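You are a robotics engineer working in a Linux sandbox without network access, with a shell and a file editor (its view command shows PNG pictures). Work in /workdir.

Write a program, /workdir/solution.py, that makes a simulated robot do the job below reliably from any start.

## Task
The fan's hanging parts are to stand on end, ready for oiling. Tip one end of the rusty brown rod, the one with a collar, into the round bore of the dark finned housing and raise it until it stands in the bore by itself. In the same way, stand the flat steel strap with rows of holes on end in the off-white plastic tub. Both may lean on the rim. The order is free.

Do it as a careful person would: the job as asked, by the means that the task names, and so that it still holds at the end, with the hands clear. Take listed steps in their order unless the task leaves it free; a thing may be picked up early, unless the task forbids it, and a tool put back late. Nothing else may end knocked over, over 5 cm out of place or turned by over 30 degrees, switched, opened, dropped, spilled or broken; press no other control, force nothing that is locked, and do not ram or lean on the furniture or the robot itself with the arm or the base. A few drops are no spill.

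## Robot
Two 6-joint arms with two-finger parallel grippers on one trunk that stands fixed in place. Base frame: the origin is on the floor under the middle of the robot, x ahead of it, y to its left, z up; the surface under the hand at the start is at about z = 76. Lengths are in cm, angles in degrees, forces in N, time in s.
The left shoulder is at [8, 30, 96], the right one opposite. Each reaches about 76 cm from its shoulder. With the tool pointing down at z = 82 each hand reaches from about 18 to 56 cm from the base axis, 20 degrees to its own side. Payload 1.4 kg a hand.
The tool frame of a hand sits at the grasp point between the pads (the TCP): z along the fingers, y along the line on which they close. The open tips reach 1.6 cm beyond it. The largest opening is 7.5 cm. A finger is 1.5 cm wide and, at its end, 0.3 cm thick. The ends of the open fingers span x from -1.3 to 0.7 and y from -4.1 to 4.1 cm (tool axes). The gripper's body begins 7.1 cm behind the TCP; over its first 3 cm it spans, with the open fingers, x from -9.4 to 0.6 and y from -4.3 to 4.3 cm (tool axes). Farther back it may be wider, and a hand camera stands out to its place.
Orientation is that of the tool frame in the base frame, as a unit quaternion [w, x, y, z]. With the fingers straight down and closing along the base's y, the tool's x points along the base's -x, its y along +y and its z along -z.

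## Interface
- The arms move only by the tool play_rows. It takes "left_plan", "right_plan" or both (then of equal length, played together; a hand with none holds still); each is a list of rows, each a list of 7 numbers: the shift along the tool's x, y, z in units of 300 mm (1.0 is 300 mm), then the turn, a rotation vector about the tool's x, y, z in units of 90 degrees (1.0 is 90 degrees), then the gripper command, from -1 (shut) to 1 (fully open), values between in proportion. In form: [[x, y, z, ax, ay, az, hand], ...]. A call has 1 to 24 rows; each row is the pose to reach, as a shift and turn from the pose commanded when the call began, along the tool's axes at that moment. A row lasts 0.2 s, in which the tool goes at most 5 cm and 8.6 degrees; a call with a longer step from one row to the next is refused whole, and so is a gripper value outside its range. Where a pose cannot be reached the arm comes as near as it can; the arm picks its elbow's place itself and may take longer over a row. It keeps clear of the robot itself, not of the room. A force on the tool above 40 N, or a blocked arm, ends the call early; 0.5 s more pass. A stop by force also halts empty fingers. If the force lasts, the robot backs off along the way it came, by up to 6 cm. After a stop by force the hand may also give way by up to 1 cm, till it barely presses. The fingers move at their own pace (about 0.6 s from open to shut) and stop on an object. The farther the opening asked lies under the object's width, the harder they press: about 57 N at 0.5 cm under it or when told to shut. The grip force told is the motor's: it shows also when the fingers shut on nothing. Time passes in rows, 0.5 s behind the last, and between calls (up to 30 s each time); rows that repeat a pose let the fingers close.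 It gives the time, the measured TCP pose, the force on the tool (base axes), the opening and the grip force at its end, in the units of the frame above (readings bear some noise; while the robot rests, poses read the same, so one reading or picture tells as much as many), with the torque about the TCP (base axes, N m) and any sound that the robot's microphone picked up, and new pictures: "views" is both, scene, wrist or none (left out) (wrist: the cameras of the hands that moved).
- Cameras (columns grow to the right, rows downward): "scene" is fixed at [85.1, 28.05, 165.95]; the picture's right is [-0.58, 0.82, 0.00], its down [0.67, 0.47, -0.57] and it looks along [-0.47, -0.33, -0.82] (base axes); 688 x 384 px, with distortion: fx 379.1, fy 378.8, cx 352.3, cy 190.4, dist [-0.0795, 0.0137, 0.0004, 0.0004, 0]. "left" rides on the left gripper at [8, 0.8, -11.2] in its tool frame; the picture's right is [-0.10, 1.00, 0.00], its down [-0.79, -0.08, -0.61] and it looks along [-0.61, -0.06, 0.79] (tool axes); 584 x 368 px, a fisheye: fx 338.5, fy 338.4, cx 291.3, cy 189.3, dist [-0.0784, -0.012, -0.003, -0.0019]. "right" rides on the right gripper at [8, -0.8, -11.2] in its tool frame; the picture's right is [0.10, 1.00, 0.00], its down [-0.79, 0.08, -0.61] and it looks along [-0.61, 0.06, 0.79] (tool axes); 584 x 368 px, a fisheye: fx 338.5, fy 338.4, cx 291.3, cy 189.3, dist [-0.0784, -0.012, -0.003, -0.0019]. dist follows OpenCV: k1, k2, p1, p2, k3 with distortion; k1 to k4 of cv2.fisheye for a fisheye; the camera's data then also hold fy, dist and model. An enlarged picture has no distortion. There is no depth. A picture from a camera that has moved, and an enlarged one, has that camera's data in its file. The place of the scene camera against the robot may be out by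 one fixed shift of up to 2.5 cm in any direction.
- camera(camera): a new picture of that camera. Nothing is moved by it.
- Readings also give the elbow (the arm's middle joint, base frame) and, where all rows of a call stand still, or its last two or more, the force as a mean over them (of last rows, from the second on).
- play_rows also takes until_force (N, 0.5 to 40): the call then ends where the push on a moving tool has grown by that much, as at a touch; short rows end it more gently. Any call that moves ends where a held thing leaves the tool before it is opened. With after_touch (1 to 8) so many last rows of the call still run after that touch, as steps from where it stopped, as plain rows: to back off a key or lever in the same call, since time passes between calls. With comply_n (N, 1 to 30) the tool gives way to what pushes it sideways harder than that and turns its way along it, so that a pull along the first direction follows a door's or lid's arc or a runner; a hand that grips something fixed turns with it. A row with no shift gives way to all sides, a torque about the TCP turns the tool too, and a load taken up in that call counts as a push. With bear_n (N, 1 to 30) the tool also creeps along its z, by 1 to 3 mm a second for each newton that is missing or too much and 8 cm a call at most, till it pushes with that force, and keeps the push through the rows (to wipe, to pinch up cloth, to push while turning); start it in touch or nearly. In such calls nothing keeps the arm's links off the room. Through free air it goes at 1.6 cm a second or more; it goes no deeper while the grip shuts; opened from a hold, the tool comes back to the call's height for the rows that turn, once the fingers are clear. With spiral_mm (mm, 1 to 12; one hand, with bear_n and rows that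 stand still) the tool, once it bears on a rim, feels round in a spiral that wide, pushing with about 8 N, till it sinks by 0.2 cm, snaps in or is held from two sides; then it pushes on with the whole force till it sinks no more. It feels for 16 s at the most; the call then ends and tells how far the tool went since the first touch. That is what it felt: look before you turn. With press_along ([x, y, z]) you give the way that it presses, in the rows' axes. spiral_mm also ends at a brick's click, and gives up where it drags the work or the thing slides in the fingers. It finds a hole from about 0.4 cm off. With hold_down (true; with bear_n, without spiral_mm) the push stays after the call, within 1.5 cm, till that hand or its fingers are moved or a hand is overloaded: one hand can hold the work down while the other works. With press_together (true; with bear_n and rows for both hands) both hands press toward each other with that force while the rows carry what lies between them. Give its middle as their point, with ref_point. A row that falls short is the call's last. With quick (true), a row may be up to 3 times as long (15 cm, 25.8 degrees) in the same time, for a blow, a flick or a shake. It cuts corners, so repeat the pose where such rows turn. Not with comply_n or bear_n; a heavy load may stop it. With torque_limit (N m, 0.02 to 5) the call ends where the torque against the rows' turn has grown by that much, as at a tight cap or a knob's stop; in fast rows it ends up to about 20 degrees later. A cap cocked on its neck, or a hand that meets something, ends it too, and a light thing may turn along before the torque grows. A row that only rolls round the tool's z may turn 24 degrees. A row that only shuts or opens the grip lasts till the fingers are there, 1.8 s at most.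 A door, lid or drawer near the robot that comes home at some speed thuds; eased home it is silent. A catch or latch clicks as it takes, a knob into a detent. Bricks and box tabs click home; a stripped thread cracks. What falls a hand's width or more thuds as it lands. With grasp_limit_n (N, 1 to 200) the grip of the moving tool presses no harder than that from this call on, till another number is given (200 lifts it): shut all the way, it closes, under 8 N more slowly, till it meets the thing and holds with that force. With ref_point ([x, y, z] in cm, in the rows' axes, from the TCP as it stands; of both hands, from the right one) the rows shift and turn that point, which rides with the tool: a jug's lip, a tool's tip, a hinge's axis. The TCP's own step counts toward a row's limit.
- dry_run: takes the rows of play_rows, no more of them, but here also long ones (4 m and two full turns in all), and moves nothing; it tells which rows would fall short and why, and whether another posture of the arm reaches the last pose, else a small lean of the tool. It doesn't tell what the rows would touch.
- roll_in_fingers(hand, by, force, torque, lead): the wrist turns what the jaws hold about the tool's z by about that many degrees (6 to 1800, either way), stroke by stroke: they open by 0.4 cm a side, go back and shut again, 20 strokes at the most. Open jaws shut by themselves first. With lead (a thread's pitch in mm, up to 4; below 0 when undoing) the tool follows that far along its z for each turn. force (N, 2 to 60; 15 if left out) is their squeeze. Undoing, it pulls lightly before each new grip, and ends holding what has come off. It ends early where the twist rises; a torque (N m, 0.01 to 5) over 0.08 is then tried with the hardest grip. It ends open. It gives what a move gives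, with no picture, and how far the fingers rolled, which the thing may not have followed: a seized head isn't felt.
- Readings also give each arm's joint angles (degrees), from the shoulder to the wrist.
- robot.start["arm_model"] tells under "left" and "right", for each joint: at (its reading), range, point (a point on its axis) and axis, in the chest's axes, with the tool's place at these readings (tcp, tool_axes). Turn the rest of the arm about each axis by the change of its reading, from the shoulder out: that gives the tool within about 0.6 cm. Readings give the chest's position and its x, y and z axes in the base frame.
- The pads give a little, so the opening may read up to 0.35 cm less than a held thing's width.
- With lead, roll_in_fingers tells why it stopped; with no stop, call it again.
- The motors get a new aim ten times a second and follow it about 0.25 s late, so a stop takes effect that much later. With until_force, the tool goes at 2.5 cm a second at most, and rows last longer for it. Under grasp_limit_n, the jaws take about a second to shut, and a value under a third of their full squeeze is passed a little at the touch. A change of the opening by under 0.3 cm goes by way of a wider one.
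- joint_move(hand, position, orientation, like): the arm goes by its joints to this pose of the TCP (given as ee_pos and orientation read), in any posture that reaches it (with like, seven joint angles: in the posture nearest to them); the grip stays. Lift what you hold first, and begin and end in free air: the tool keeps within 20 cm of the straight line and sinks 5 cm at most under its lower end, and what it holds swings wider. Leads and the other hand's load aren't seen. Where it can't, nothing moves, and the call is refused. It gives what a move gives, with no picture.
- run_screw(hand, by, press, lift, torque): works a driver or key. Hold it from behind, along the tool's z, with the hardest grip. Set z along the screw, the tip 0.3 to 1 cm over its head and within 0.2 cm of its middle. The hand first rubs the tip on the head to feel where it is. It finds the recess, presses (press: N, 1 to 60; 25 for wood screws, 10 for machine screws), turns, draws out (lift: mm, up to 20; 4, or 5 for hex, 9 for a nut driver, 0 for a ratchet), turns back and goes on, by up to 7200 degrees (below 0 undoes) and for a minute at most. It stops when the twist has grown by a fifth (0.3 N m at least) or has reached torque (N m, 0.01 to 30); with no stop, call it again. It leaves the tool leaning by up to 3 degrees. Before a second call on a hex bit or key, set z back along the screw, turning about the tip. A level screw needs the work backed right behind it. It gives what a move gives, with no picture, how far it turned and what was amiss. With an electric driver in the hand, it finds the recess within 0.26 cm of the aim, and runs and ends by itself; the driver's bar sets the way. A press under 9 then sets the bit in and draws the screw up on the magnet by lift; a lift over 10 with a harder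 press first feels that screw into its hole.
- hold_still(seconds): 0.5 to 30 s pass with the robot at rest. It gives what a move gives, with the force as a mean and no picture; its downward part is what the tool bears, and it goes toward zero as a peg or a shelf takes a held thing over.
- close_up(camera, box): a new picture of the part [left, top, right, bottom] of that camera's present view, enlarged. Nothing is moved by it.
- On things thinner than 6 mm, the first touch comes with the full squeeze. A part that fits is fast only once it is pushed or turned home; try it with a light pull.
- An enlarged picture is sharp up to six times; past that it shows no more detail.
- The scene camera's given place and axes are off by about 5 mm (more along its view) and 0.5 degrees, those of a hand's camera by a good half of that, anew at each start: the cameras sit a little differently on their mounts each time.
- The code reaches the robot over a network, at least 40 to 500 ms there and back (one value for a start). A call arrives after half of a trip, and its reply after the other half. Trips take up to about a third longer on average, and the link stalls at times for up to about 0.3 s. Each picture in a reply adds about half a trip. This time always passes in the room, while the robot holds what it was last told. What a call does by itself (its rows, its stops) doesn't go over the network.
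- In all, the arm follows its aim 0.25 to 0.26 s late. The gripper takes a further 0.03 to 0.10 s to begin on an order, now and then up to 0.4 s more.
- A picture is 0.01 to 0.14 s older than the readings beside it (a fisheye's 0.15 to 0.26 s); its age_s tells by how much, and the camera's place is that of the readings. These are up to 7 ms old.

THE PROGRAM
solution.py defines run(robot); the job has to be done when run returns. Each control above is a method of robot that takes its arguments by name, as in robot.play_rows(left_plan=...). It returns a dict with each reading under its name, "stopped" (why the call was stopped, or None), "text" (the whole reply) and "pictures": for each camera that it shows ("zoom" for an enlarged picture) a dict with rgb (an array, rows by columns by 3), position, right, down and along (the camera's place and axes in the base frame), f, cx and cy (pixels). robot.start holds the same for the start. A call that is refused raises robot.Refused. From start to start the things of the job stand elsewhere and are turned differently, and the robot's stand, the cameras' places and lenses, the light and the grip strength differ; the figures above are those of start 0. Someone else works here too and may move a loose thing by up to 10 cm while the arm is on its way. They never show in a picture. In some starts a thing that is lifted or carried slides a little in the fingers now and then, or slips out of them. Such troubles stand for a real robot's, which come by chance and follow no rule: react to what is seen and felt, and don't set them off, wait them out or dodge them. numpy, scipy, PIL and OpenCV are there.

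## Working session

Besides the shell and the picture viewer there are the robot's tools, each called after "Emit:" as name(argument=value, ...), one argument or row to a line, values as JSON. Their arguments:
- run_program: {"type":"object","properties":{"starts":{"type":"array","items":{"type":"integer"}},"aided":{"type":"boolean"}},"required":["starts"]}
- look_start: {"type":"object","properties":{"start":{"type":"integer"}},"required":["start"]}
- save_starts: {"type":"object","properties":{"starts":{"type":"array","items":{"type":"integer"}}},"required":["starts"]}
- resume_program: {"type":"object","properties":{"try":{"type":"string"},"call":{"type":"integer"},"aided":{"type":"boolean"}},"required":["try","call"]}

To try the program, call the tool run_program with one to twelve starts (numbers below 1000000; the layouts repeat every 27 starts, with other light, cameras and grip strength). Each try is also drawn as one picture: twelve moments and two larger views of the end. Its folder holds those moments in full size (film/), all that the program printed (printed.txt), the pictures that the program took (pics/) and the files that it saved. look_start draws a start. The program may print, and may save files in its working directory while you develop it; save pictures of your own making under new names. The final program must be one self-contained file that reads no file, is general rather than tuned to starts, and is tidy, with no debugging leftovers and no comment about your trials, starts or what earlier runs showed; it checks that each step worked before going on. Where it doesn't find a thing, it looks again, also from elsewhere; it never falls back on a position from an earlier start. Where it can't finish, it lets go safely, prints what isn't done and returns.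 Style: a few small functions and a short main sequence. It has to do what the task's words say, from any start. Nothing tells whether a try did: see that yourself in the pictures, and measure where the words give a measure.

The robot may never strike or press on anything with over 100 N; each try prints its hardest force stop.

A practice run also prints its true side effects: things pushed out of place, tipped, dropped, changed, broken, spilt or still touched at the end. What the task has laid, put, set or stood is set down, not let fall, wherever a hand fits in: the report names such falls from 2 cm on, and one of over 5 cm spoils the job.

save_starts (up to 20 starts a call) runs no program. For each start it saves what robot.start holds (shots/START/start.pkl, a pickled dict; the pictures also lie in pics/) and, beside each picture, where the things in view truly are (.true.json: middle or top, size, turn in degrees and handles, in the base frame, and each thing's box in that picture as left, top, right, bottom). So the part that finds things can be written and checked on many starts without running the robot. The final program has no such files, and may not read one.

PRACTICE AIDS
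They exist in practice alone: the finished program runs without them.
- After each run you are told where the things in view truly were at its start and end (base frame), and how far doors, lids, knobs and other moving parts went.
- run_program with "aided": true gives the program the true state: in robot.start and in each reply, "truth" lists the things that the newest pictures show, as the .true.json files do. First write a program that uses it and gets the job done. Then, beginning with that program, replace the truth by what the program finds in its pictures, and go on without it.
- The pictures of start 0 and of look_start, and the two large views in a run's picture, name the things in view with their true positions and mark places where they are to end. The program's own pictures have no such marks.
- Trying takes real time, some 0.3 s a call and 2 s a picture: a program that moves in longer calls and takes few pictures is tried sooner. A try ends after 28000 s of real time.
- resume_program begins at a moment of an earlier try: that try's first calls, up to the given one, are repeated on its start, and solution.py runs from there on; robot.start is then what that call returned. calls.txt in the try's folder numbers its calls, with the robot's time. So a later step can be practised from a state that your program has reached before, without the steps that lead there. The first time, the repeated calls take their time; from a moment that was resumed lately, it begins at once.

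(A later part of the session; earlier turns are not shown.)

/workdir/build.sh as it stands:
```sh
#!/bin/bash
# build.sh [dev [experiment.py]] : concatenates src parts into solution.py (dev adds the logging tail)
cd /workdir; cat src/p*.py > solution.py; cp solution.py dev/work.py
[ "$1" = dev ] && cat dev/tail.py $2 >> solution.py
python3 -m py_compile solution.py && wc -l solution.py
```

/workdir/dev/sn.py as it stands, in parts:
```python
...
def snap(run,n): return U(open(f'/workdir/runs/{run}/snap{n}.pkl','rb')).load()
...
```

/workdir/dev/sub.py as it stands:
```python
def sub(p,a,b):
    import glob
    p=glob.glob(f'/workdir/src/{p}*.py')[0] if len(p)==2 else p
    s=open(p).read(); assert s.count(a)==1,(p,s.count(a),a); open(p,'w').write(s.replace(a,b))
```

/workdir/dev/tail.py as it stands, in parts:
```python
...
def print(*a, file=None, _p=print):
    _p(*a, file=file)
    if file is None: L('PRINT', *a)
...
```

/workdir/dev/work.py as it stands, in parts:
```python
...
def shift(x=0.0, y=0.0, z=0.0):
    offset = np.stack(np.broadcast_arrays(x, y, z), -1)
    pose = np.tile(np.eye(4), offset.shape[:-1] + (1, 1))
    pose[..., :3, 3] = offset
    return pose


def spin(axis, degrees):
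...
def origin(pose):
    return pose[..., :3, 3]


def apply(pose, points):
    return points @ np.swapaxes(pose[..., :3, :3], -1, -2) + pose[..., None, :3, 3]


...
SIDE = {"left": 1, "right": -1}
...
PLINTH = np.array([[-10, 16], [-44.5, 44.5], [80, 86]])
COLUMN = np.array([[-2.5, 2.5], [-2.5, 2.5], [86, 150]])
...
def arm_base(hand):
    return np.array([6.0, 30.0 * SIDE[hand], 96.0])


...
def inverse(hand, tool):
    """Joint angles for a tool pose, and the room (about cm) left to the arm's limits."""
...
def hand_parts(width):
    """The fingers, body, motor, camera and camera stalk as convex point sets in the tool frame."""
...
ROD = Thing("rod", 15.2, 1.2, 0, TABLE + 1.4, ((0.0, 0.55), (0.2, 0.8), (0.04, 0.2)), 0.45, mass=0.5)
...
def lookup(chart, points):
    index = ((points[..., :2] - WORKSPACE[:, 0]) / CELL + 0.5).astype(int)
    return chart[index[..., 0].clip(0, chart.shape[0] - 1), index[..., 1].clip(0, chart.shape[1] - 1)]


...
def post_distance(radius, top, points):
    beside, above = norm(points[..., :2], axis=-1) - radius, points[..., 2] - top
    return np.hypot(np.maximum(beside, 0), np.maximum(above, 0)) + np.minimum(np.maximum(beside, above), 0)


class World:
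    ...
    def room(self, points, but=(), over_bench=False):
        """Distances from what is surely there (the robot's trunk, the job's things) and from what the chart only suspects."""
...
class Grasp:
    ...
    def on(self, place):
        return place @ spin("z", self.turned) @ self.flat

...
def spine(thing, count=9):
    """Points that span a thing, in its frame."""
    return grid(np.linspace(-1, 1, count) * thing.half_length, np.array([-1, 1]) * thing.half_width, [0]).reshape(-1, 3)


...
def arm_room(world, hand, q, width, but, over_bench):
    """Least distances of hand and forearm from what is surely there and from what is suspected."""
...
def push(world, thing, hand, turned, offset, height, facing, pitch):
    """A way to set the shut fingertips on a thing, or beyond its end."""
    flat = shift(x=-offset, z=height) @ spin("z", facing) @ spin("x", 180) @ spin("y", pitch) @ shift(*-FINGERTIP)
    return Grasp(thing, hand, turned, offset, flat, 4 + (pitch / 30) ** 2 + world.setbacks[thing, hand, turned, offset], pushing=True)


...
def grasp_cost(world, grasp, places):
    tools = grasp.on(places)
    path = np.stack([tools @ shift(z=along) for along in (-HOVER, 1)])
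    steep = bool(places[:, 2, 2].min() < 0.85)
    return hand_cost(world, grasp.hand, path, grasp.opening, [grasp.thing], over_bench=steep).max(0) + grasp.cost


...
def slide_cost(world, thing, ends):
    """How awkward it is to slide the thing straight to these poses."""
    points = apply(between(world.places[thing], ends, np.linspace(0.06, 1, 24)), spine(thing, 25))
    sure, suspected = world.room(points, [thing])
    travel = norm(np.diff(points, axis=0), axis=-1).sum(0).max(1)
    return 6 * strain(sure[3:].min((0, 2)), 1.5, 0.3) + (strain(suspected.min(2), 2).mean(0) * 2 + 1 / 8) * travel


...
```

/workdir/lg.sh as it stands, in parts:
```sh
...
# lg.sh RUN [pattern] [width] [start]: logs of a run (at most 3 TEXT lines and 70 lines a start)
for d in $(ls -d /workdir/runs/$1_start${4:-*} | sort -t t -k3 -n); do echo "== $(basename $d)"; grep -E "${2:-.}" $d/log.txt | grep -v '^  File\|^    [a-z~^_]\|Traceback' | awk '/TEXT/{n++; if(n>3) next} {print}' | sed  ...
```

```bash
cd /workdir; awk '$1>=86 && $1<=300' runs/047_start18/log.txt | sed -E 's/^ *([0-9]+) +[0-9]+s +/\1 /; s/  +/ /g; s/\[ /[/g' | cut -c1-220
```

```text
86 STANDING strap scene 0.54 TRUE [57.5 4.4 83.3] yaw -116.0 tilt 83 z [76.4, 90.3]
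86 PLAN rod take 3.6 PUSH l turn180 off18.2 side-9 pitch0 SLIDE -> [21.4 6.4 77.4] hd 74 tilt -0 (7s)
87 TEXT left hand out of reach, approached as far as the arm can: row 23 (row 23: the arm would meet the robot's body; short by 1.2 cm and 3.0 degrees)
89 TEXT left hand out of reach, approached as far as the arm can: row 1 (row 1: the arm would meet the robot's body; short by 3.2 cm and 7.0 degrees)
91 TEXT left hand out of reach, approached as far as the arm can: row 1 (row 1: the arm would meet the robot's body; short by 0.8 cm and 2.0 degrees)
93 TEXT left hand out of reach, approached as far as the arm can: row 1 (row 1: the arm would meet the robot's body; short by 0.8 cm and 2.0 degrees)
95 TEXT left hand out of reach, approached as far as the arm can: row 1 (row 1: the arm would meet the robot's body; short by 0.8 cm and 2.0 degrees)
97 TEXT left hand out of reach, approached as far as the arm can: row 1 (row 1: the arm would meet the robot's body; short by 0.9 cm and 2.0 degrees)
99 TEXT left hand out of reach, approached as far as the arm can: row 1 (row 1: the arm would meet the robot's body; short by 0.8 cm and 2.0 degrees)
101 TEXT left hand out of reach, approached as far as the arm can: row 1 (row 1: the arm would meet the robot's body; short by 0.9 cm and 2.0 degrees)
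102 PRINT the left hand does not get to its goal
134 find housing 0.83
134 find rod 0.81
134 SURVEY (36s) rss 399 errors {'left': array([-0.8, -0.5, 0.4, -1.3, -0.4, -2.6]), 'right': array([-0.5, 1.3, 0.1, 0.8, 0.9, 1.8])}
134 tub [53. 5.3 84.7] hd 0 tilt -0 TRUE [53.8 5.9 80.3] yaw 157.0 tilt 0 z [76.0, 84.7]
134 housing [54.1 55. 89.5] hd 0 tilt -0 TRUE [53.4 55.5 75.9] yaw 135.0 tilt None z None
134 rod [17.5 14. 77.4] hd 89 tilt -0 TRUE [17.4 14.3 77.4] yaw -90.0 tilt 1 z [75.4, 79.5]
134 PLAN rod take 3.9 PUSH l turn180 off18.2 side-18 pitch0 SLIDE -> [21.3 6.4 77.4] hd 74 tilt -0 (5s)
138 look rod 0.79 moved 0.2 [17.6 14. 77.4] hd 89 tilt -0 matches 315 TRUE [17.4 14.3 77.4] yaw -90.0 tilt 1 z [75.4, 79.5]
141 look rod 0.76 moved 0.1 [17.6 14. 77.4] hd 89 tilt -0 matches 311 TRUE [17.4 14.3 77.4] yaw -90.0 tilt 1 z [75.4, 79.5]
143 TEXT left hand out of reach, approached as far as the arm can: row 1 (row 1: the arm would meet the robot's body; short by 0.5 cm and 0.0 degrees)
152 nudged 2.5/0.2/3 2.5/0.0/1 2.6/0.1/5 2.5/0.0/4 2.6/0.2/3 2.5/0.2/3 2.5/0.1/5 2.4/0.1/4 10.0/-0.4/3 [21.3 6.4 77.4] hd 74 tilt -0 TRUE [18.2 9. 77.3] yaw -102.0 tilt 30 z [74.8, 79.7]
152 PLAN rod take 3.8 l turn180 off5 side-0 pitch12 SLIDE -> [24. 32. 77.4] hd -92 tilt -0 (7s)
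156 look rod 0.65 moved 5.3 [18.4 8.9 77.4] hd 80 tilt -0 matches 319 TRUE [18.2 9. 77.3] yaw -102.0 tilt 30 z [74.8, 79.7]
156 PLAN rod take 3.4 l turn180 off10 side-35 pitch-10 SLIDE -> [23.4 45.8 77.4] hd 94 tilt -0 (6s)
159 look rod 0.57 moved 0.4 [18.3 9.1 77.4] hd 79 tilt -0 matches 276 TRUE [18.2 9. 77.3] yaw -102.0 tilt 30 z [74.8, 79.7]
162 look rod 0.57 moved 0.4 [18.5 9. 77.4] hd 80 tilt -0 matches 49 TRUE [18.2 9. 77.3] yaw -102.0 tilt 30 z [74.8, 79.7]
168 trace 4.1/0.3/1 3.3/0.2/2 3.1/0.6/7 3.1/1.0/10 3.1/1.4/13 3.1/1.7/15
168 sink -> 1.6 l w 5.41 g 0 F [4.7 1.3 14.6] lag [0.9 -0.6 1.7] 
168 PRINT the fingers met something over the rod
171 released
203 find housing 0.77
203 find rod 0.79
203 SURVEY (36s) rss 442 errors {'left': array([-1.1, -0.3, 0.2, -1.2, -0.1, -2.5]), 'right': array([-0.6, 1.1, 0.4, 0.8, 0.4, 1.9])}
203 tub [53. 5.3 84.7] hd 0 tilt -0 TRUE [53.8 5.9 80.3] yaw 157.0 tilt 0 z [76.0, 84.7]
203 housing [54.1 54.8 89.5] hd 0 tilt -0 TRUE [53.4 55.5 75.9] yaw 135.0 tilt None z None
203 rod [18.4 8.7 77.4] hd 80 tilt -0 TRUE [18.2 9. 77.3] yaw -102.0 tilt 30 z [74.8, 79.7]
203 PLAN rod take 3.8 l turn180 off7 side-35 pitch12 SLIDE -> [24.6 25.8 77.4] hd 89 tilt -0 (4s)
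207 look rod 0.67 moved 0.2 [18.5 8.9 77.4] hd 80 tilt -0 matches 182 TRUE [18.2 9. 77.3] yaw -102.0 tilt 30 z [74.8, 79.7]
211 look rod 0.68 moved 0.2 [18.5 9.1 77.4] hd 80 tilt -0 matches 52 TRUE [18.2 9. 77.3] yaw -102.0 tilt 30 z [74.8, 79.7]
219 trace 4.3/0.2/3 3.7/0.3/1 3.0/0.3/6 3.0/0.7/7 3.0/1.0/10 3.0/1.4/15 3.0/1.7/18
219 sink -> 1.3 l w 5.31 g 0 F [8.7 6.6 14.9] lag [1. 0.3 1.7] 
221 grip l w 2.15 g 54 F [2.8 2.4 7.2] lag [-0.4 0.1 1.3]
236 released l w 5.39 g 0 F [-1.2 -0.2 -1.9] lag [-0.2 -0.1 -0.5] TRUE [24.1 25.3 77.3] yaw -93.0 tilt 30 z [74.9, 79.7]
236 slid 3.0/0.0/3 3.0/-0.2/6 3.0/-0.5/4 3.1/-0.7/5 3.0/-1.0/3 3.3/-1.0/4 3.4/-0.9/5 3.2/-0.9/4 9.2/-0.5/2 [24.6 25.8 77.4] hd 89 tilt -0 TRUE [24.1 25.3 77.3] yaw -93.0 tilt 30 z [74.9, 79.7]
236 PLAN rod take 0.8 l turn0 off1 side-0 pitch12 STAND (4s)
240 look rod 0.86 moved 1.2 [24.4 24.8 77.4] hd 87 tilt -0 matches 190 TRUE [24.1 25.3 77.3] yaw -93.0 tilt 30 z [74.9, 79.7]
244 look rod 0.83 moved 0.1 [24.5 24.9 77.4] hd 87 tilt -0 matches 155 TRUE [24.1 25.3 77.3] yaw -93.0 tilt 30 z [74.9, 79.7]
255 trace 3.1/0.2/2 2.7/0.2/3 2.1/0.1/3 1.7/0.2/6 1.7/0.7/11 1.7/1.2/17 1.6/1.6/25
255 sink -> -0.2 l w 5.30 g 0 F [-7.8 -4.8 22.8] lag [0.1 -0.7 1.6] 
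257 grip l w 2.24 g 54 F [-2.1 -1.4 11.2] lag [0.3 -0.4 0.9]
258 PRINT the left hand does not hold the rod
259 STOPPED play_rows stopped in row 1 (left hand): the held thing left the tool; the comman [(0.02, 29.7), (0.29, 0.1)] []
260 PRINT stopped in row 1 (left hand): the held thing left the tool; the commanded pose is now the measured one
264 released l w 5.02 g 0 F [0.4 -0.2 -2.4] lag [-0.1 0.2 -0.2] TRUE [24.6 24.4 77.3] yaw -90.0 tilt 30 z [74.9, 79.7]
296 find housing 0.81
296 find rod 0.87
296 SURVEY (37s) rss 442 errors {'left': array([-0.8, -0.5, 0.3, -1.2, -0.3, -2.6]), 'right': array([-0.5, 1.1, 0.2, 0.8, 0.7, 1.8])}
296 tub [53. 5.3 84.7] hd 0 tilt -0 TRUE [53.8 5.9 80.3] yaw 157.0 tilt 0 z [76.0, 84.7]
296 housing [54.1 55. 89.5] hd 0 tilt -0 TRUE [53.4 55.5 75.9] yaw 135.0 tilt None z None
296 rod [24.9 24.2 77.4] hd 89 tilt -0 TRUE [24.6 24.4 77.3] yaw -90.0 tilt 30 z [74.9, 79.7]
296 PLAN rod take 0.4 l turn0 off3 side-0 pitch12 STAND (4s)
300 look rod 0.86 moved 0.2 [24.9 24. 77.4] hd 89 tilt -0 matches 194 TRUE [24.6 24.4 77.3] yaw -90.0 tilt 30 z [74.9, 79.7]
```

View /workdir/runs/047_start18/film.png

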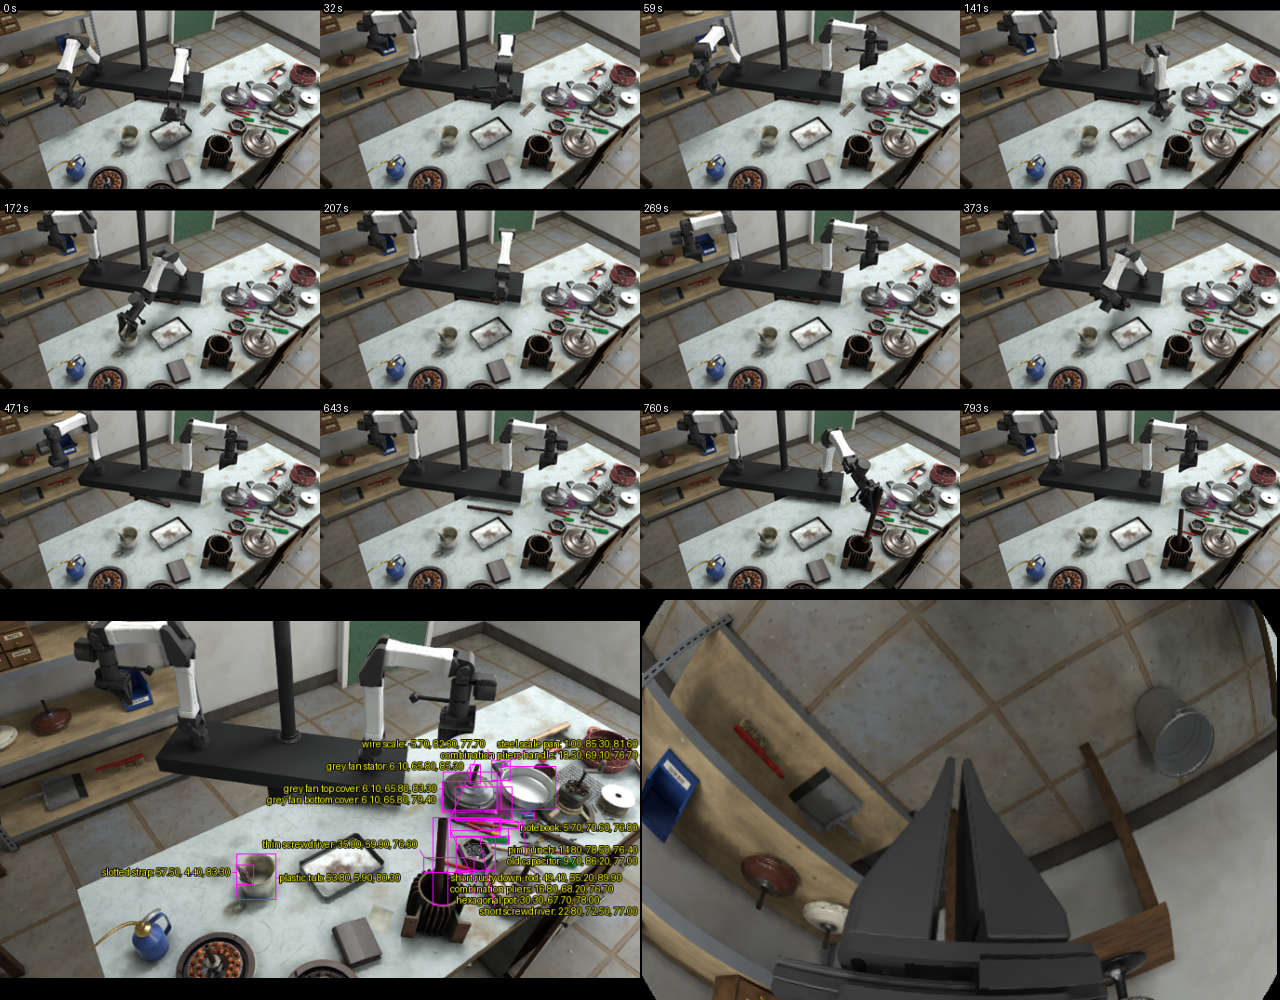

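```bash
cd /workdir; grep -n -A14 'def best_nudge' dev/src_v5/p5_plan.py; cat dev/v11.py; cat dev/sn.py; ls runs/047_start18 | head -30; ./lg.sh 042 'PLAN|PRINT|STOPPED|HOVER|Error|slid|nudged|TEXT' 170 18
```

```text
225:def best_nudge(world, thing):
226-    """For a thing that lies too close along something to be gripped: how to push one end aslant, where to, and the cost."""
227-    ways, now, length = [], world.places[thing], thing.half_length
228-    for hand, turned, out, facing, pitch in itertools.product(SIDE, (0, 180), (1, -1), (90, -90), range(-54, 55, 9)):
229-        flat = shift(x=-length - 3, z=-0.5) @ spin("z", facing) @ spin("x", 180) @ spin("y", pitch) @ shift(*-FINGERTIP)
230-        grasp = Grasp(thing, hand, turned, length + 3, flat, world.setbacks[thing, hand, turned, length + 3], False)
231-        spot = now @ spin("z", turned) @ shift(x=length + 7) @ spin("z", -15 * out) @ shift(x=-length) @ spin("z", turned)
232-        beyond = lookup(world.off_bench, apply(spot, spine(thing))).mean()
233-        ways.append((grasp_cost(world, grasp, np.array([now, spot])).sum() + slide_cost(world, thing, spot[None])[0] + beyond, grasp, spot))
234-    return min(ways, key=lambda way: way[0])
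235-
236-
237-def plan(world, thing):
238-    """The next move for a lying thing: a grasp, and a better spot to put it, or None if it can be stood up at once."""
239-    now, options = world.places[thing], list(grasps(world, thing))
from v9 import *
import os
G={t.name:t for t in (ROD,STRAP,HOUSING,TUB)}
def _ok(f):
    try: return len(pickle.load(open(f,'rb'))['places'])==4
    except Exception: return False
def build(s):
    w=FW(None);fs=[f for f in sorted(glob.glob(f'/workdir/runs/*_start{s}/world1.pkl')) if _ok(f)]
    if fs: w.__dict__.update(pickle.load(open(fs[-1],'rb')));w.places={G[n]:p for n,p in w.places.items()}
    else: w.__dict__=pickle.load(open(f'/tmp/w{s}.pkl','rb'));w.places={G[t.name]:p for t,p in w.places.items()}
    w.stood,w.setbacks=set(),Counter();return w
def desc(g): 
    e=Rotation.from_matrix((spin('x',180)@g.flat)[:3,:3]).as_euler('XYZ',degrees=True)
    return f'{"PUSH "*g.pushing}{g.hand[0]} turn{g.turned} off{g.offset} side{e[0]:.0f} pitch{e[1]:.0f}'
if __name__=='__main__':
  for s in map(int,sys.argv[1:]):
    w=build(s)
    for th in VESSEL:
        for k in range(4):
            t=time.time()
            try: g,nx=plan(w,th);c=0
            except Trouble as e: print(s,th.name,'FAIL',e);break
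            st=nx is None
            if st:
                c,nx=best_stand(w,g)
                V=w.places[VESSEL[th]];x,y,_=arm_base(g.hand)-origin(V);b=np.degrees(np.arctan2(y,x));D=VESSEL[th].depth
                T=np.array([nx.pose(V,h)@g.tool for h in (D+5,D/2,0)]);q,sp=inverse(g.hand,T);su,sus=arm_room(w,g.hand,q,2*th.half_width+2,[th],True)
                d=f'STAND d{np.hypot(x,y):.0f} face{nx.facing-b:.0f} lean{nx.leaning-nx.facing:.0f} tilt{nx.entry_tilt:.0f}/{nx.tilt:.0f} take {grasp_cost(w,g,w.places[th][None])[0]-g.cost:.1f} sag{np.abs(sag(g.hand,q,g)).max():.1f} spare{sp.min():.1f} room{su.min():.1f}/{sus.min():.1f}'
            else: d=f"{'SLIDE' if slides(w,g) else 'RELAY'} {origin(w.places[th])[:2].round(0)} {heading(w.places[th]):.0f} -> {origin(nx)[:2].round(0)} {heading(nx):.0f}"
            print(s,th.name,f'{c:.1f}',desc(g),d,'%.0fs'%(time.time()-t))
            if st: del w.places[th];w.stood.add(th);break
            w.places[th]=nx
import pickle, sys, numpy as np
sys.path.insert(0,'/workdir/dev')
import work as W
from work import *
np.set_printoptions(suppress=True, linewidth=200, precision=1)
class U(pickle.Unpickler):
    def persistent_load(s,p): return None if p[0]=='robot' else np.zeros(p[1],np.uint8) if p[0]=='blank' else getattr(W,p[1])
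def snap(run,n): return U(open(f'/workdir/runs/{run}/snap{n}.pkl','rb')).load()
import json, glob, cv2
class FA:
    def __init__(s,h,q): s.hand,s.q=h,q
    def angles(s): return s.q
    def read(s,n): return 0.4
def views_of(run,n):
    "survey views of a snap with their pictures"
    w=snap(run,n)[0];js=[(f,json.load(open(f))) for f in sorted(glob.glob(f'/workdir/runs/{run}/pics/*.json'))];out=[];last=-1
    for v in w.views:
        p=v.picture
        c=[i for i,(f,j) in enumerate(js) if i>last and np.allclose(j['position'],p['position'],atol=.011) and abs(j['cx']-p['cx'])<.1 and abs(j['cy']-p['cy'])<.1 and abs(j['f']-p['f'])<.1]
        last=c[0];p['rgb']=cv2.imread(js[last][0][:-4]+'png')[...,::-1].copy()
        arms={h:FA(h,v.q if h==v.camera else lookout(h,85)) for h in SIDE}
        x=View(v.camera,p,arms);x.pose=v.pose;out.append(x)
    return w,out
calls.txt
film
film.png
held319.pkl
held327.pkl
held58.pkl
held60.pkl
held64.pkl
log.txt
pics
printed.txt
snap134.pkl
snap141.pkl
snap203.pkl
snap221.pkl
snap257.pkl
snap296.pkl
snap317.pkl
snap35.pkl
snap56.pkl
solution.py
world1.pkl
world2.pkl
world3.pkl
world4.pkl
== 042_start18
35 PLAN strap take 0.0 l turn180 off4.7 side-0 pitch12 STAND (2s)
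69 HOVER face152 lean180 tilt10/10 cost 0.7 l w 4.32 g 53 F [3.6 -2.1 -0.4] lag [-0.3 0.3 -2.1] q4 2.6/1.5
92 PLAN rod take 27.2 l turn0 off18.2 side27 pitch0 SLIDE -> [21.8 21.6 77.4] hd 104 tilt -0 (6s)
114 nudged 2.5/0.5/2 1.7/-0.3/7 2.5/-0.3/3 2.5/-0.3/6 2.5/-0.3/5 2.4/-0.3/4 2.5/-0.2/6 2.6/-0.1/2 10.2/-0.3/3 [21.8 21.6 77.4] hd 104 tilt -0 TRUE [20.7 21.4 77.3] yaw -7
114 PLAN rod take 0.9 l turn0 off1 side18 pitch0 SLIDE -> [25.1 19.8 77.4] hd 96 tilt -0 (6s)
141 PLAN rod take 0.0 l turn0 off1 side-0 pitch12 STAND (4s)
176 HOVER face-163 lean0 tilt9/9 cost 1.3 l w 2.18 g 54 F [0.4 0.2 -1.4] lag [-0.3 -0.3 -4.8] q4 7.5/6.0
204 PRINT Done: the strap in the tub.
204 PRINT Done: the rod in the housing.
```

```bash
cd /workdir/dev; cat > v30.py <<'E'
from sn import *
from v11 import desc
import itertools
w=snap('047_start18',134)[0];th=ROD
w.setbacks.clear()
now,length=w.places[th],th.half_length
out_=[]
for hand, turned, out, facing, pitch in itertools.product(SIDE, (0, 180), (1, -1), (90, -90), range(-54, 55, 9)):
    g = push(w, th, hand, turned, length + 3, -0.5, facing, pitch)
    spot = now @ spin("z", turned) @ shift(x=length + 7) @ spin("z", -15 * out) @ shift(x=-length) @ spin("z", turned)
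    beyond = lookup(w.off_bench, apply(spot, spine(th))).mean()
    gc=grasp_cost(w,g,np.array([now,spot]));sc=slide_cost(w,th,spot[None])[0]
    T=np.array([g.on(now)@shift(z=-8),g.on(now),g.on(spot)]);q,sp=inverse(hand,T)
    out_.append((gc.sum()+sc+beyond,hand,turned,out,facing,pitch,gc,sc,beyond,origin(T[1]),q[0],q[1],sp,arm_room(w,hand,q,0.4,[th],False)[0]))
for o in sorted(out_,key=lambda o:o[0])[:14]: print('%.1f'%o[0],*o[1:6],o[6],'%.1f %.1f'%o[7:9],*o[9:])
E
OMP_NUM_THREADS=1 python3 v30.py; sed -n 86,102p ../runs/047_start18/calls.txt | cut -c1-200
```

```text
123.1 left 180 1 -90 18 [8.29 5.08] 106.6 3.1 [17.99 32.2  78.51] [  4.81   7.67 131.3   58.95   1.79  -5.53] [  5.48  17.51 143.3   37.08   2.    -6.16] [ 7.26  6.69 10.22] [2.38 0.8  6.23]
126.2 left 180 1 -90 27 [9.95 6.55] 106.6 3.1 [18.24 32.2  78.46] [  4.05  20.09 122.39  64.42   2.29  -4.51] [  4.83  27.23 135.4   44.25   2.64  -5.19] [5.89 7.88 7.79] [3.6  1.27 5.44]
129.0 left 180 1 -90 36 [10.26  9.04] 106.6 3.1 [18.48 32.2  78.37] [  3.53  31.99 113.18  70.75   2.66  -3.67] [  4.35  36.66 127.53  51.68   3.14  -4.33] [4.31 8.93 5.38] [4.74 1.74 4.2 ]
870.2 right 0 -1 90 36 [ 43.07 780.26] 46.8 0.0 [17.84 -4.2  78.37] [ 40.49  45.4   87.59  75.57  22.92 -35.58] [ 45.47  47.55 101.6   57.43  25.22 -40.42] [ 3.11  7.64 -4.72] [ 3.34  1.11 -0.09]
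881.1 right 0 -1 90 45 [ 46.55 787.69] 46.8 0.0 [18.06 -4.2  78.24] [ 37.99  56.03  77.04  84.79  26.42 -29.79] [ 43.5   55.52  93.83  66.15  29.71 -34.79] [ 0.8   5.46 -6.16] [ 1.09  1.51 -0.55]
891.6 left 180 1 -90 45 [ 18.49 763.35] 106.6 3.1 [18.7  32.19 78.24] [  3.16  43.53 103.67  77.72   2.94  -2.94] [  4.01  45.87 119.74  59.27   3.54  -3.55] [2.57 7.18 2.96] [5.79 1.71 2.87]
911.4 left 180 1 -90 54 [ 26.86 774.83] 106.6 3.1 [18.9  32.19 78.08] [ 2.9  54.87 93.86 85.21  3.16 -2.3 ] [  3.77  54.9  112.06  66.95   3.86  -2.81] [0.7  5.26 0.54] [6.71 1.68 1.3 ]
1531.4 left 0 1 -90 -27 [760.68 765.08] 2.6 3.0 [18.14 -4.2  78.19] [ -60.5    35.8    86.76   71.94  -23.03 -123.47] [ -65.25   38.93   99.44   54.11  -24.14 -118.43] [-1.37 -0.11 -1.41] [ 2.62 -2.04 -2.76]
1545.6 left 0 1 -90 -36 [766.67 773.34] 2.6 3.0 [18.33 -4.21 78.02] [ -55.92   44.07   77.3    81.29  -28.75 -130.96] [ -61.58   44.36   92.77   62.51  -30.8  -124.88] [-3.24 -1.72 -3.3 ] [ 3.95 -1.64 -3.59]
1563.7 left 180 -1 -90 -18 [757.47 759.  ] 40.0 7.3 [17.   32.22 78.33] [ 16.83 -54.46 160.87  56.4   -5.43 -17.01] [ 12.6  -29.93 174.06  18.35  -4.17 -12.96] [-0.06  0.24 -0.83] [-2.56 -2.1  -3.14]
1563.9 left 0 1 -90 -45 [774.88 783.38] 2.6 3.0 [18.49 -4.21 77.82] [ -52.11   54.03   65.65   92.44  -33.39 -138.76] [ -58.37   51.05   84.87   72.41  -36.55 -132.15] [-5.19 -3.54 -5.26] [ 5.15 -0.4  -3.05]
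1571.4 left 0 -1 -90 -27 [760.68 763.91] 46.8 0.0 [18.14 -4.2  78.19] [ -60.5    35.8    86.76   71.94  -23.03 -123.47] [ -65.25   38.93   99.44   54.11  -24.14 -118.43] [-1.37 -0.11 -1.31] [ 2.62 -2.04  2.12]
1580.0 right 0 -1 -90 -18 [758.87 774.26] 46.8 0.0 [17.92 -4.2  78.33] [ 59.14  14.4  115.63  59.15  15.55 121.12] [ 63.41  21.97 126.26  39.76  16.18 116.73] [-0.78  0.32 -4.93] [ 1.6  -2.62  2.66]
1581.8 left 180 -1 90 36 [773.08 761.46] 40.0 7.3 [17.08 32.22 78.37] [159.93 -12.89 168.81  58.56 -11.07  15.62] [132.34  21.36 183.85   1.29 -25.31  40.61] [-4.98 -2.34  0.21] [-3.84 -4.91 -5.5 ]
86 182.6 s close_up
87 195.6 s play_rows
88 196.4 s joint_move
89 197.3 s play_rows
90 198.1 s joint_move
91 199.0 s play_rows
92 199.8 s joint_move
93 200.7 s play_rows
94 201.5 s joint_move
95 202.4 s play_rows
96 203.2 s joint_move
97 204.2 s play_rows
98 205.0 s joint_move
99 205.9 s play_rows
100 206.8 s joint_move
101 207.6 s play_rows
102 208.5 s joint_move
```

```bash
cd /workdir; grep -h "would meet" runs/0[34]*/log.txt | sed -E 's/.*(would meet [^;]*);.*/\1/' | sort | uniq -c; grep -l "would meet" runs/0[34]*/log.txt
```

```text
      2 would meet the other arm
     22 would meet the robot's body
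runs/033_start11/log.txt
runs/035_start13/log.txt
runs/044_start104/log.txt
runs/047_start18/log.txt
```

```bash
cd /workdir/dev; diff src_v5/p1_robot.py ../src/p1_robot.py; ls ../runs/042_start18; sed -e "s/snap('047_start18',134)\[0\]/snap('042_start18',35)[0]/; s/\[:14\]/[:6]/" v30.py > v31.py; OMP_NUM_THREADS=1 python3 v31.py; grep -h "would meet the robot" ../runs/033_start11/log.txt ../runs/035_start13/log.txt ../runs/044_start104/log.txt -B2 | cut -c1-200 | head -40
```

```text
86a87
> WRIST_MOTOR = shift(x=-6)
160c161
<     joints = [arm_base(hand) - (0, 0, 6)] + [origin(joint) for joint in joints]
---
>     joints = [arm_base(hand) - (0, 0, 6)] + [origin(joint) for joint in (*joints, joints[-1] @ WRIST_MOTOR)]
calls.txt
film
film.png
held161.pkl
held169.pkl
held176.pkl
held57.pkl
held59.pkl
held63.pkl
held66.pkl
held69.pkl
log.txt
pics
printed.txt
snap103.pkl
snap132.pkl
snap159.pkl
snap35.pkl
snap55.pkl
solution.py
world1.pkl
72.8 left 0 -1 90 27 [32.01  5.08] 35.7 0.0 [17.83 -4.08 78.46] [-51.92  49.04  72.83  75.94 -20.63  47.65] [-55.82  51.35  86.39  58.62 -21.78  51.65] [3.02 7.35 7.81] [3.19 0.87 2.58]
128.2 left 180 1 -90 9 [7.42 4.09] 114.8 1.9 [17.96 32.33 78.53] [  6.2   -5.01 139.33  54.61   1.12  -7.11] [  6.67   7.82 150.64  30.46   1.2   -7.57] [ 6.12  5.5  10.12] [1.36 0.55 4.4 ]
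129.1 left 180 1 -90 18 [7.74 4.68] 114.8 1.9 [18.22 32.32 78.51] [  5.05   8.14 130.74  59.02   1.87  -5.75] [  5.74  17.88 142.72  37.29   2.08  -6.41] [ 7.24  6.81 10.17] [2.61 1.02 6.32]
129.7 left 180 1 -90 27 [6.92 6.07] 114.8 1.9 [18.47 32.32 78.46] [  4.27  20.52 121.77  64.61   2.39  -4.7 ] [  5.06  27.55 134.79  44.53   2.75  -5.41] [5.85 8.   7.72] [3.83 1.5  7.75]
135.7 left 180 1 -90 36 [9.37 9.6 ] 114.8 1.9 [18.71 32.32 78.37] [  3.73  32.38 112.5   71.04   2.78  -3.83] [  4.58  36.94 126.9   52.03   3.27  -4.52] [4.24 8.99 5.3 ] [4.97 1.87 5.95]
841.7 right 0 -1 90 27 [ 32.   773.98] 35.7 0.0 [17.83 -4.08 78.46] [ 43.64  36.02  96.09  67.82  18.6  -41.34] [ 47.86  40.53 108.01  49.99  19.99 -45.56] [5.05 9.5  0.91] [3.19 0.87 4.09]
181   419s PLAN rod take 5.0 l turn0 off3 side-0 pitch12 STAND (4s)
185   432s   look rod 0.89 moved 0.5 [26.2 18.8 77.4] hd -73 tilt -0 matches 87 TRUE [25.8 19.6 77.3] yaw 109.0 tilt 30 z [74.9, 79.7]
186   444s TEXT left hand out of reach, approached as far as the arm can: row 3 (row 3: the arm would meet the robot's body; short by 1.1 cm and 0.0 degrees)
188   446s TEXT left hand out of reach, approached as far as the arm can: row 1 (row 1: the arm would meet the robot's body; short by 1.0 cm and 0.0 degrees)
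190   447s TEXT left hand out of reach, approached as far as the arm can: row 1 (row 1: the arm would meet the robot's body; short by 1.1 cm and 0.0 degrees)
192   449s TEXT left hand out of reach, approached as far as the arm can: row 1 (row 1: the arm would meet the robot's body; short by 1.1 cm and 1.0 degrees)
194   450s TEXT left hand out of reach, approached as far as the arm can: row 1 (row 1: the arm would meet the robot's body; short by 1.1 cm and 1.0 degrees)
196   452s TEXT left hand out of reach, approached as far as the arm can: row 1 (row 1: the arm would meet the robot's body; short by 1.0 cm and 1.0 degrees)
199   453s   look rod 0.87 moved 0.3 [26.1 18.8 77.4] hd -74 tilt -0 matches 85 TRUE [25.8 19.6 77.3] yaw 109.0 tilt 30 z [74.9, 79.7]
200   466s TEXT left hand out of reach, approached as far as the arm can: row 1 (row 1: the arm would meet the robot's body; short by 1.1 cm and 2.0 degrees)
203   468s TEXT left hand out of reach, approached as far as the arm can: row 2 (row 2: the arm would meet the robot's body; short by 0.9 cm and 0.0 degrees)
--
293   645s PLAN rod take 4.4 l turn0 off3 side-0 pitch12 STAND (4s)
297   666s   look rod 0.89 moved 0.2 [26.3 19.  77.4] hd -73 tilt -0 matches 167 TRUE [25.8 19.6 77.3] yaw 109.0 tilt 30 z [74.9, 79.7]
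299   680s TEXT left hand out of reach, approached as far as the arm can: row 1 (row 1: the arm would meet the robot's body; short by 0.3 cm and 1.0 degrees)
303   681s   look rod 0.86 moved 0.1 [26.2 18.9 77.4] hd -73 tilt -0 matches 126 TRUE [25.8 19.6 77.3] yaw 109.0 tilt 30 z [74.9, 79.7]
304   698s TEXT left hand out of reach, approached as far as the arm can: row 1 (row 1: the arm would meet the robot's body; short by 0.3 cm and 1.0 degrees)
308   701s TEXT left hand out of reach, approached as far as the arm can: row 1 (row 1: the arm would meet the robot's body; short by 0.4 cm and 0.0 degrees)
--
309   701s   sink -> 2.2 l w 5.42 g 0 F [ 0.  -0.7 -1.5] lag [-0.1 -0.  -0. ] 
309   701s PRINT the fingers met something over the rod
312   705s TEXT left hand out of reach, approached as far as the arm can: row 2 (row 2: the arm would meet the robot's body; short by 1.4 cm and 0.0 degrees)
--
522  1381s   look strap 0.64 moved 0.1 [10.2 48.2 76.4] hd 63 tilt -0 matches 213 TRUE [ 9.1 48.7 76.2] yaw 154.0 tilt 0 z [76.0, 76.4]
530  1394s   look strap 0.57 moved 0.1 [10.2 48.2 76.4] hd 63 tilt -0 matches 239 TRUE [ 9.1 48.7 76.2] yaw 154.0 tilt 0 z [76.0, 76.4]
534  1409s TEXT left hand out of reach, approached as far as the arm can: row 1 (row 1: the arm would meet the robot's body; short by 0.5 cm and 1.0 degrees)
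```

```bash
cd /workdir/dev; cat > v32.py <<'E'
from sn import *
import itertools
w=snap('047_start18',134)[0];th=ROD
w.setbacks.clear()
now,length=w.places[th],th.half_length
for hand, turned, out, facing, pitch in list(itertools.product(['left'], (0,), (-1,), (90,), range(18, 50, 3)))+[('left',180,1,-90,p) for p in (9,18)]:
    g = push(w, th, hand, turned, length + 3, -0.5, facing, pitch)
    spot = now @ spin("z", turned) @ shift(x=length + 7) @ spin("z", -15 * out) @ shift(x=-length) @ spin("z", turned)
    gc=grasp_cost(w,g,np.array([now,spot]));sc=slide_cost(w,th,spot[None])[0]
    T=np.array([g.on(now)@shift(z=-8),g.on(now)@shift(z=1),g.on(spot)@shift(z=1)]);q,sp=inverse(hand,T)
    rooms=[[w.room(apply(t,p),[th])[0].min() for p in hand_parts(0.4)] for t in T[:2]]
    post=[[post_distance(0,0,apply(t,p)-arm_base(hand)-(0,0,6)).min() for p in hand_parts(0.4)] for t in T[:2]]
    print(turned,pitch,gc,'%.0f'%sc,sp,arm_room(w,hand,q,0.4,[th],False)[0],np.array(rooms[1]),np.array(post[0]))
E
OMP_NUM_THREADS=1 python3 v32.py
```

```text
0 18 [1537.     4.7] 47 [ 5.1  9.7 10.3] [1.7 0.3 2.3] [0.3 0.3 1.6 4.  3.5 4.7] [35.  36.7 33.7 35.6 32.3 34.9]
0 21 [1537.9    6.1] 47 [4.5 9.1 9.7] [2.2 0.4 1.4] [0.4 0.4 2.  4.5 3.7 4.9] [35.4 36.9 34.1 36.1 32.6 35.3]
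0 24 [1538.9    8.3] 47 [3.8 8.5 9.1] [2.6 0.5 0.7] [0.5 0.5 2.4 4.9 3.8 5. ] [35.8 37.  34.5 36.6 32.9 35.7]
0 27 [1539.9 1511.2] 47 [3.1 7.9 8.4] [ 3.   0.5 -0.1] [0.6 0.5 2.8 5.4 3.9 5.1] [36.2 37.2 34.9 37.1 33.3 36.2]
0 30 [  40.9 1514.5] 47 [2.3 7.3 7.7] [ 3.4  0.6 -0.8] [0.7 0.6 3.1 5.9 4.  5.2] [36.5 37.3 35.3 37.6 33.8 36.7]
0 33 [  42.  1518.2] 47 [1.5 6.6 7. ] [ 3.7  0.7 -1.4] [0.8 0.7 3.5 6.4 4.1 5.3] [36.7 37.5 35.8 38.1 34.2 37.3]
0 36 [  43.1 1523.3] 47 [0.6 5.8 6.3] [ 4.1  0.8 -2. ] [0.9 0.8 3.9 6.8 4.3 5.6] [36.9 37.6 36.2 38.6 34.7 37.8]
0 39 [ 759.5 1526. ] 47 [-0.4  5.1  5.5] [ 4.5  0.9 -2.5] [1.  0.9 4.2 7.2 4.5 5.8] [37.1 37.8 36.6 39.1 35.3 38.4]
0 42 [ 762.1 1529.8] 47 [-1.5  4.3  4.7] [ 4.8  1.  -3. ] [1.1 1.  4.5 7.6 4.8 6.1] [37.2 37.9 37.  39.6 35.8 39. ]
0 45 [ 765.7 1533.4] 47 [-2.7  3.4  3.9] [ 4.8  1.1 -3.4] [1.2 1.1 4.9 8.  5.2 6.5] [37.4 38.1 37.4 40.1 36.4 39.6]
0 48 [ 770.8 1536.6] 47 [-4.1  2.5  3. ] [ 3.7  1.3 -3.7] [1.3 1.3 5.2 8.4 5.5 6.8] [37.5 38.2 37.8 40.5 37.  40.2]
180 9 [1508.     4.1] 107 [6.  5.3 9.9] [1.1 0.6 3.4] [0.6 0.6 1.  3.2 2.8 4. ] [12.4 12.2 13.6 15.4  3.6  7.7]
180 18 [8.3 5.1] 107 [ 7.3  6.5 10.8] [2.4 0.8 5.2] [0.8 0.8 2.2 4.6 3.5 4.7] [13.6 13.5 16.2 18.4  7.2 11.3]
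```

```bash
cd /workdir/dev; python3 - <<'E'
from sub import sub
sub('p5','''def push(world, thing, hand, turned, offset, height, facing, pitch):''','''def push(world, thing, hand, turned, offset, facing, pitch, aside=0.0, height=0.0):''')
sub('p5','''flat = shift(x=-offset, z=height) @ spin("z", facing)''','''flat = shift(-offset, aside, height) @ spin("z", facing)''')
sub('p5','''(2, 4, 5.7), [0], range(0, 360, 20)''','''(2, 4, 5.7), range(0, 360, 20)''')
sub('p5','''(90, -90), range(-54, 55, 9)):
        grasp = push(world, thing, hand, turned, length + 3, -0.5, facing, pitch)''','''(90, -90), range(-48, 49, 4)):
        grasp = push(world, thing, hand, turned, length + 3, facing, pitch, 0.6 * out, -0.5)''')
sub('p1','''FINGERTIP = ''','''SHOULDERS = [np.array([[2, 10], [y - 4, y + 4], [86, 100]]) for y in (30, -30)]
FINGERTIP = ''')
sub('p4','''for part in (PLINTH, COLUMN)]''','''for part in (PLINTH, COLUMN, *SHOULDERS)]''')
E
cd ..; ./build.sh dev; cd dev
sed -i 's/length + 3, -0.5, facing, pitch)/length + 3, facing, pitch, 0.6*out, -0.5)/; s/range(-54, 55, 9)/range(-48,49,4)/; s/\[:14\]/[:5]/' v30.py v31.py; OMP_NUM_THREADS=1 python3 v30.py;  OMP_NUM_THREADS=1 python3 v31.py; ls ../runs | grep -E '_start(18|45|72)$'
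```

```text
1487 solution.py
87.9 left 0 -1 90 12 [36.93  4.17] 46.8 0.0 [17.78 -4.2  78.53] [-58.35  35.77  87.35  63.42 -10.08  56.78] [-60.39  41.86  96.8   47.53 -10.31  58.83] [ 6.14 10.12 10.78] [1.51 0.44 3.63]
88.3 right 0 -1 90 12 [36.93  4.58] 46.8 0.0 [17.78 -4.2  78.53] [ 50.44  21.75 109.08  56.72   9.36 -50.82] [ 52.75  29.93 118.28  38.96   9.65 -53.15] [ 7.82 12.12  6.41] [1.51 0.44 4.81]
89.7 left 0 -1 90 16 [38.17  4.67] 46.8 0.0 [17.89 -4.2  78.52] [-56.36  39.14  83.56  66.57 -13.11  54.29] [-58.95  44.3   93.95  50.4  -13.51  56.93] [ 5.36  9.4  10.01] [2.07 0.65 2.16]
95.6 left 0 -1 90 20 [41.79  6.97] 46.8 0.0 [18.01 -4.2  78.51] [-54.51  42.79  79.43  69.99 -15.96  51.8 ] [-57.61  46.94  90.92  53.47 -16.59  54.96] [4.5  8.63 9.19] [2.62 0.87 0.78]
122.9 left 180 1 -90 24 [7.64 5.51] 106.6 3.1 [18.75 32.19 78.48] [  4.16  17.13 123.88  62.91   2.1   -4.71] [  4.87  24.86 136.53  42.5    2.38  -5.36] [6.27 7.8  8.39] [3.8  1.71 5.47]
61.7 right 0 -1 90 8 [21.84  4.07] 35.7 0.0 [17.9  -4.08 78.53] [ 52.69  18.81 111.6   54.35   6.44 -53.42] [ 54.31  27.8  120.21  36.57   6.57 -55.04] [ 8.41 11.89  7.59] [1.18 0.46 4.24]
61.7 left 0 -1 90 8 [21.84  4.08] 35.7 0.0 [17.9  -4.08 78.53] [-60.12  32.72  90.8   60.61  -6.86  58.88] [-61.53  39.62  99.43  44.9   -6.96  60.29] [ 6.85 10.78 11.47] [1.18 0.46 4.24]
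62.5 left 0 -1 90 12 [22.63  4.17] 35.7 0.0 [18.01 -4.08 78.53] [-57.99  35.83  87.26  63.52 -10.04  56.41] [-60.01  41.89  96.73  47.62 -10.27  58.45] [ 6.12 10.09 10.73] [1.74 0.67 5.08]
63.1 right 0 -1 90 12 [22.63  4.69] 35.7 0.0 [18.01 -4.08 78.53] [ 50.27  22.22 108.4   56.95   9.33 -50.65] [ 52.56  30.31 117.61  39.27   9.63 -52.95] [ 7.76 12.18  6.27] [1.74 0.67 5.08]
63.5 left 0 -1 90 16 [23.49  4.3 ] 35.7 0.0 [18.12 -4.08 78.52] [-56.    39.22  83.41  66.7  -13.05  53.93] [-58.58  44.35  93.85  50.53 -13.46  56.55] [5.32 9.37 9.94] [2.3  0.88 5.97]
64.6 left 0 -1 90 20 [24.42  4.47] 35.7 0.0 [18.24 -4.08 78.51] [-54.17  42.9   79.24  70.17 -15.89  51.44] [-57.25  47.01  90.79  53.64 -16.52  54.58] [4.46 8.59 9.12] [2.85 1.1  4.79]
009_start18
010_start45
042_start18
042_start45
042_start72
047_start18
```

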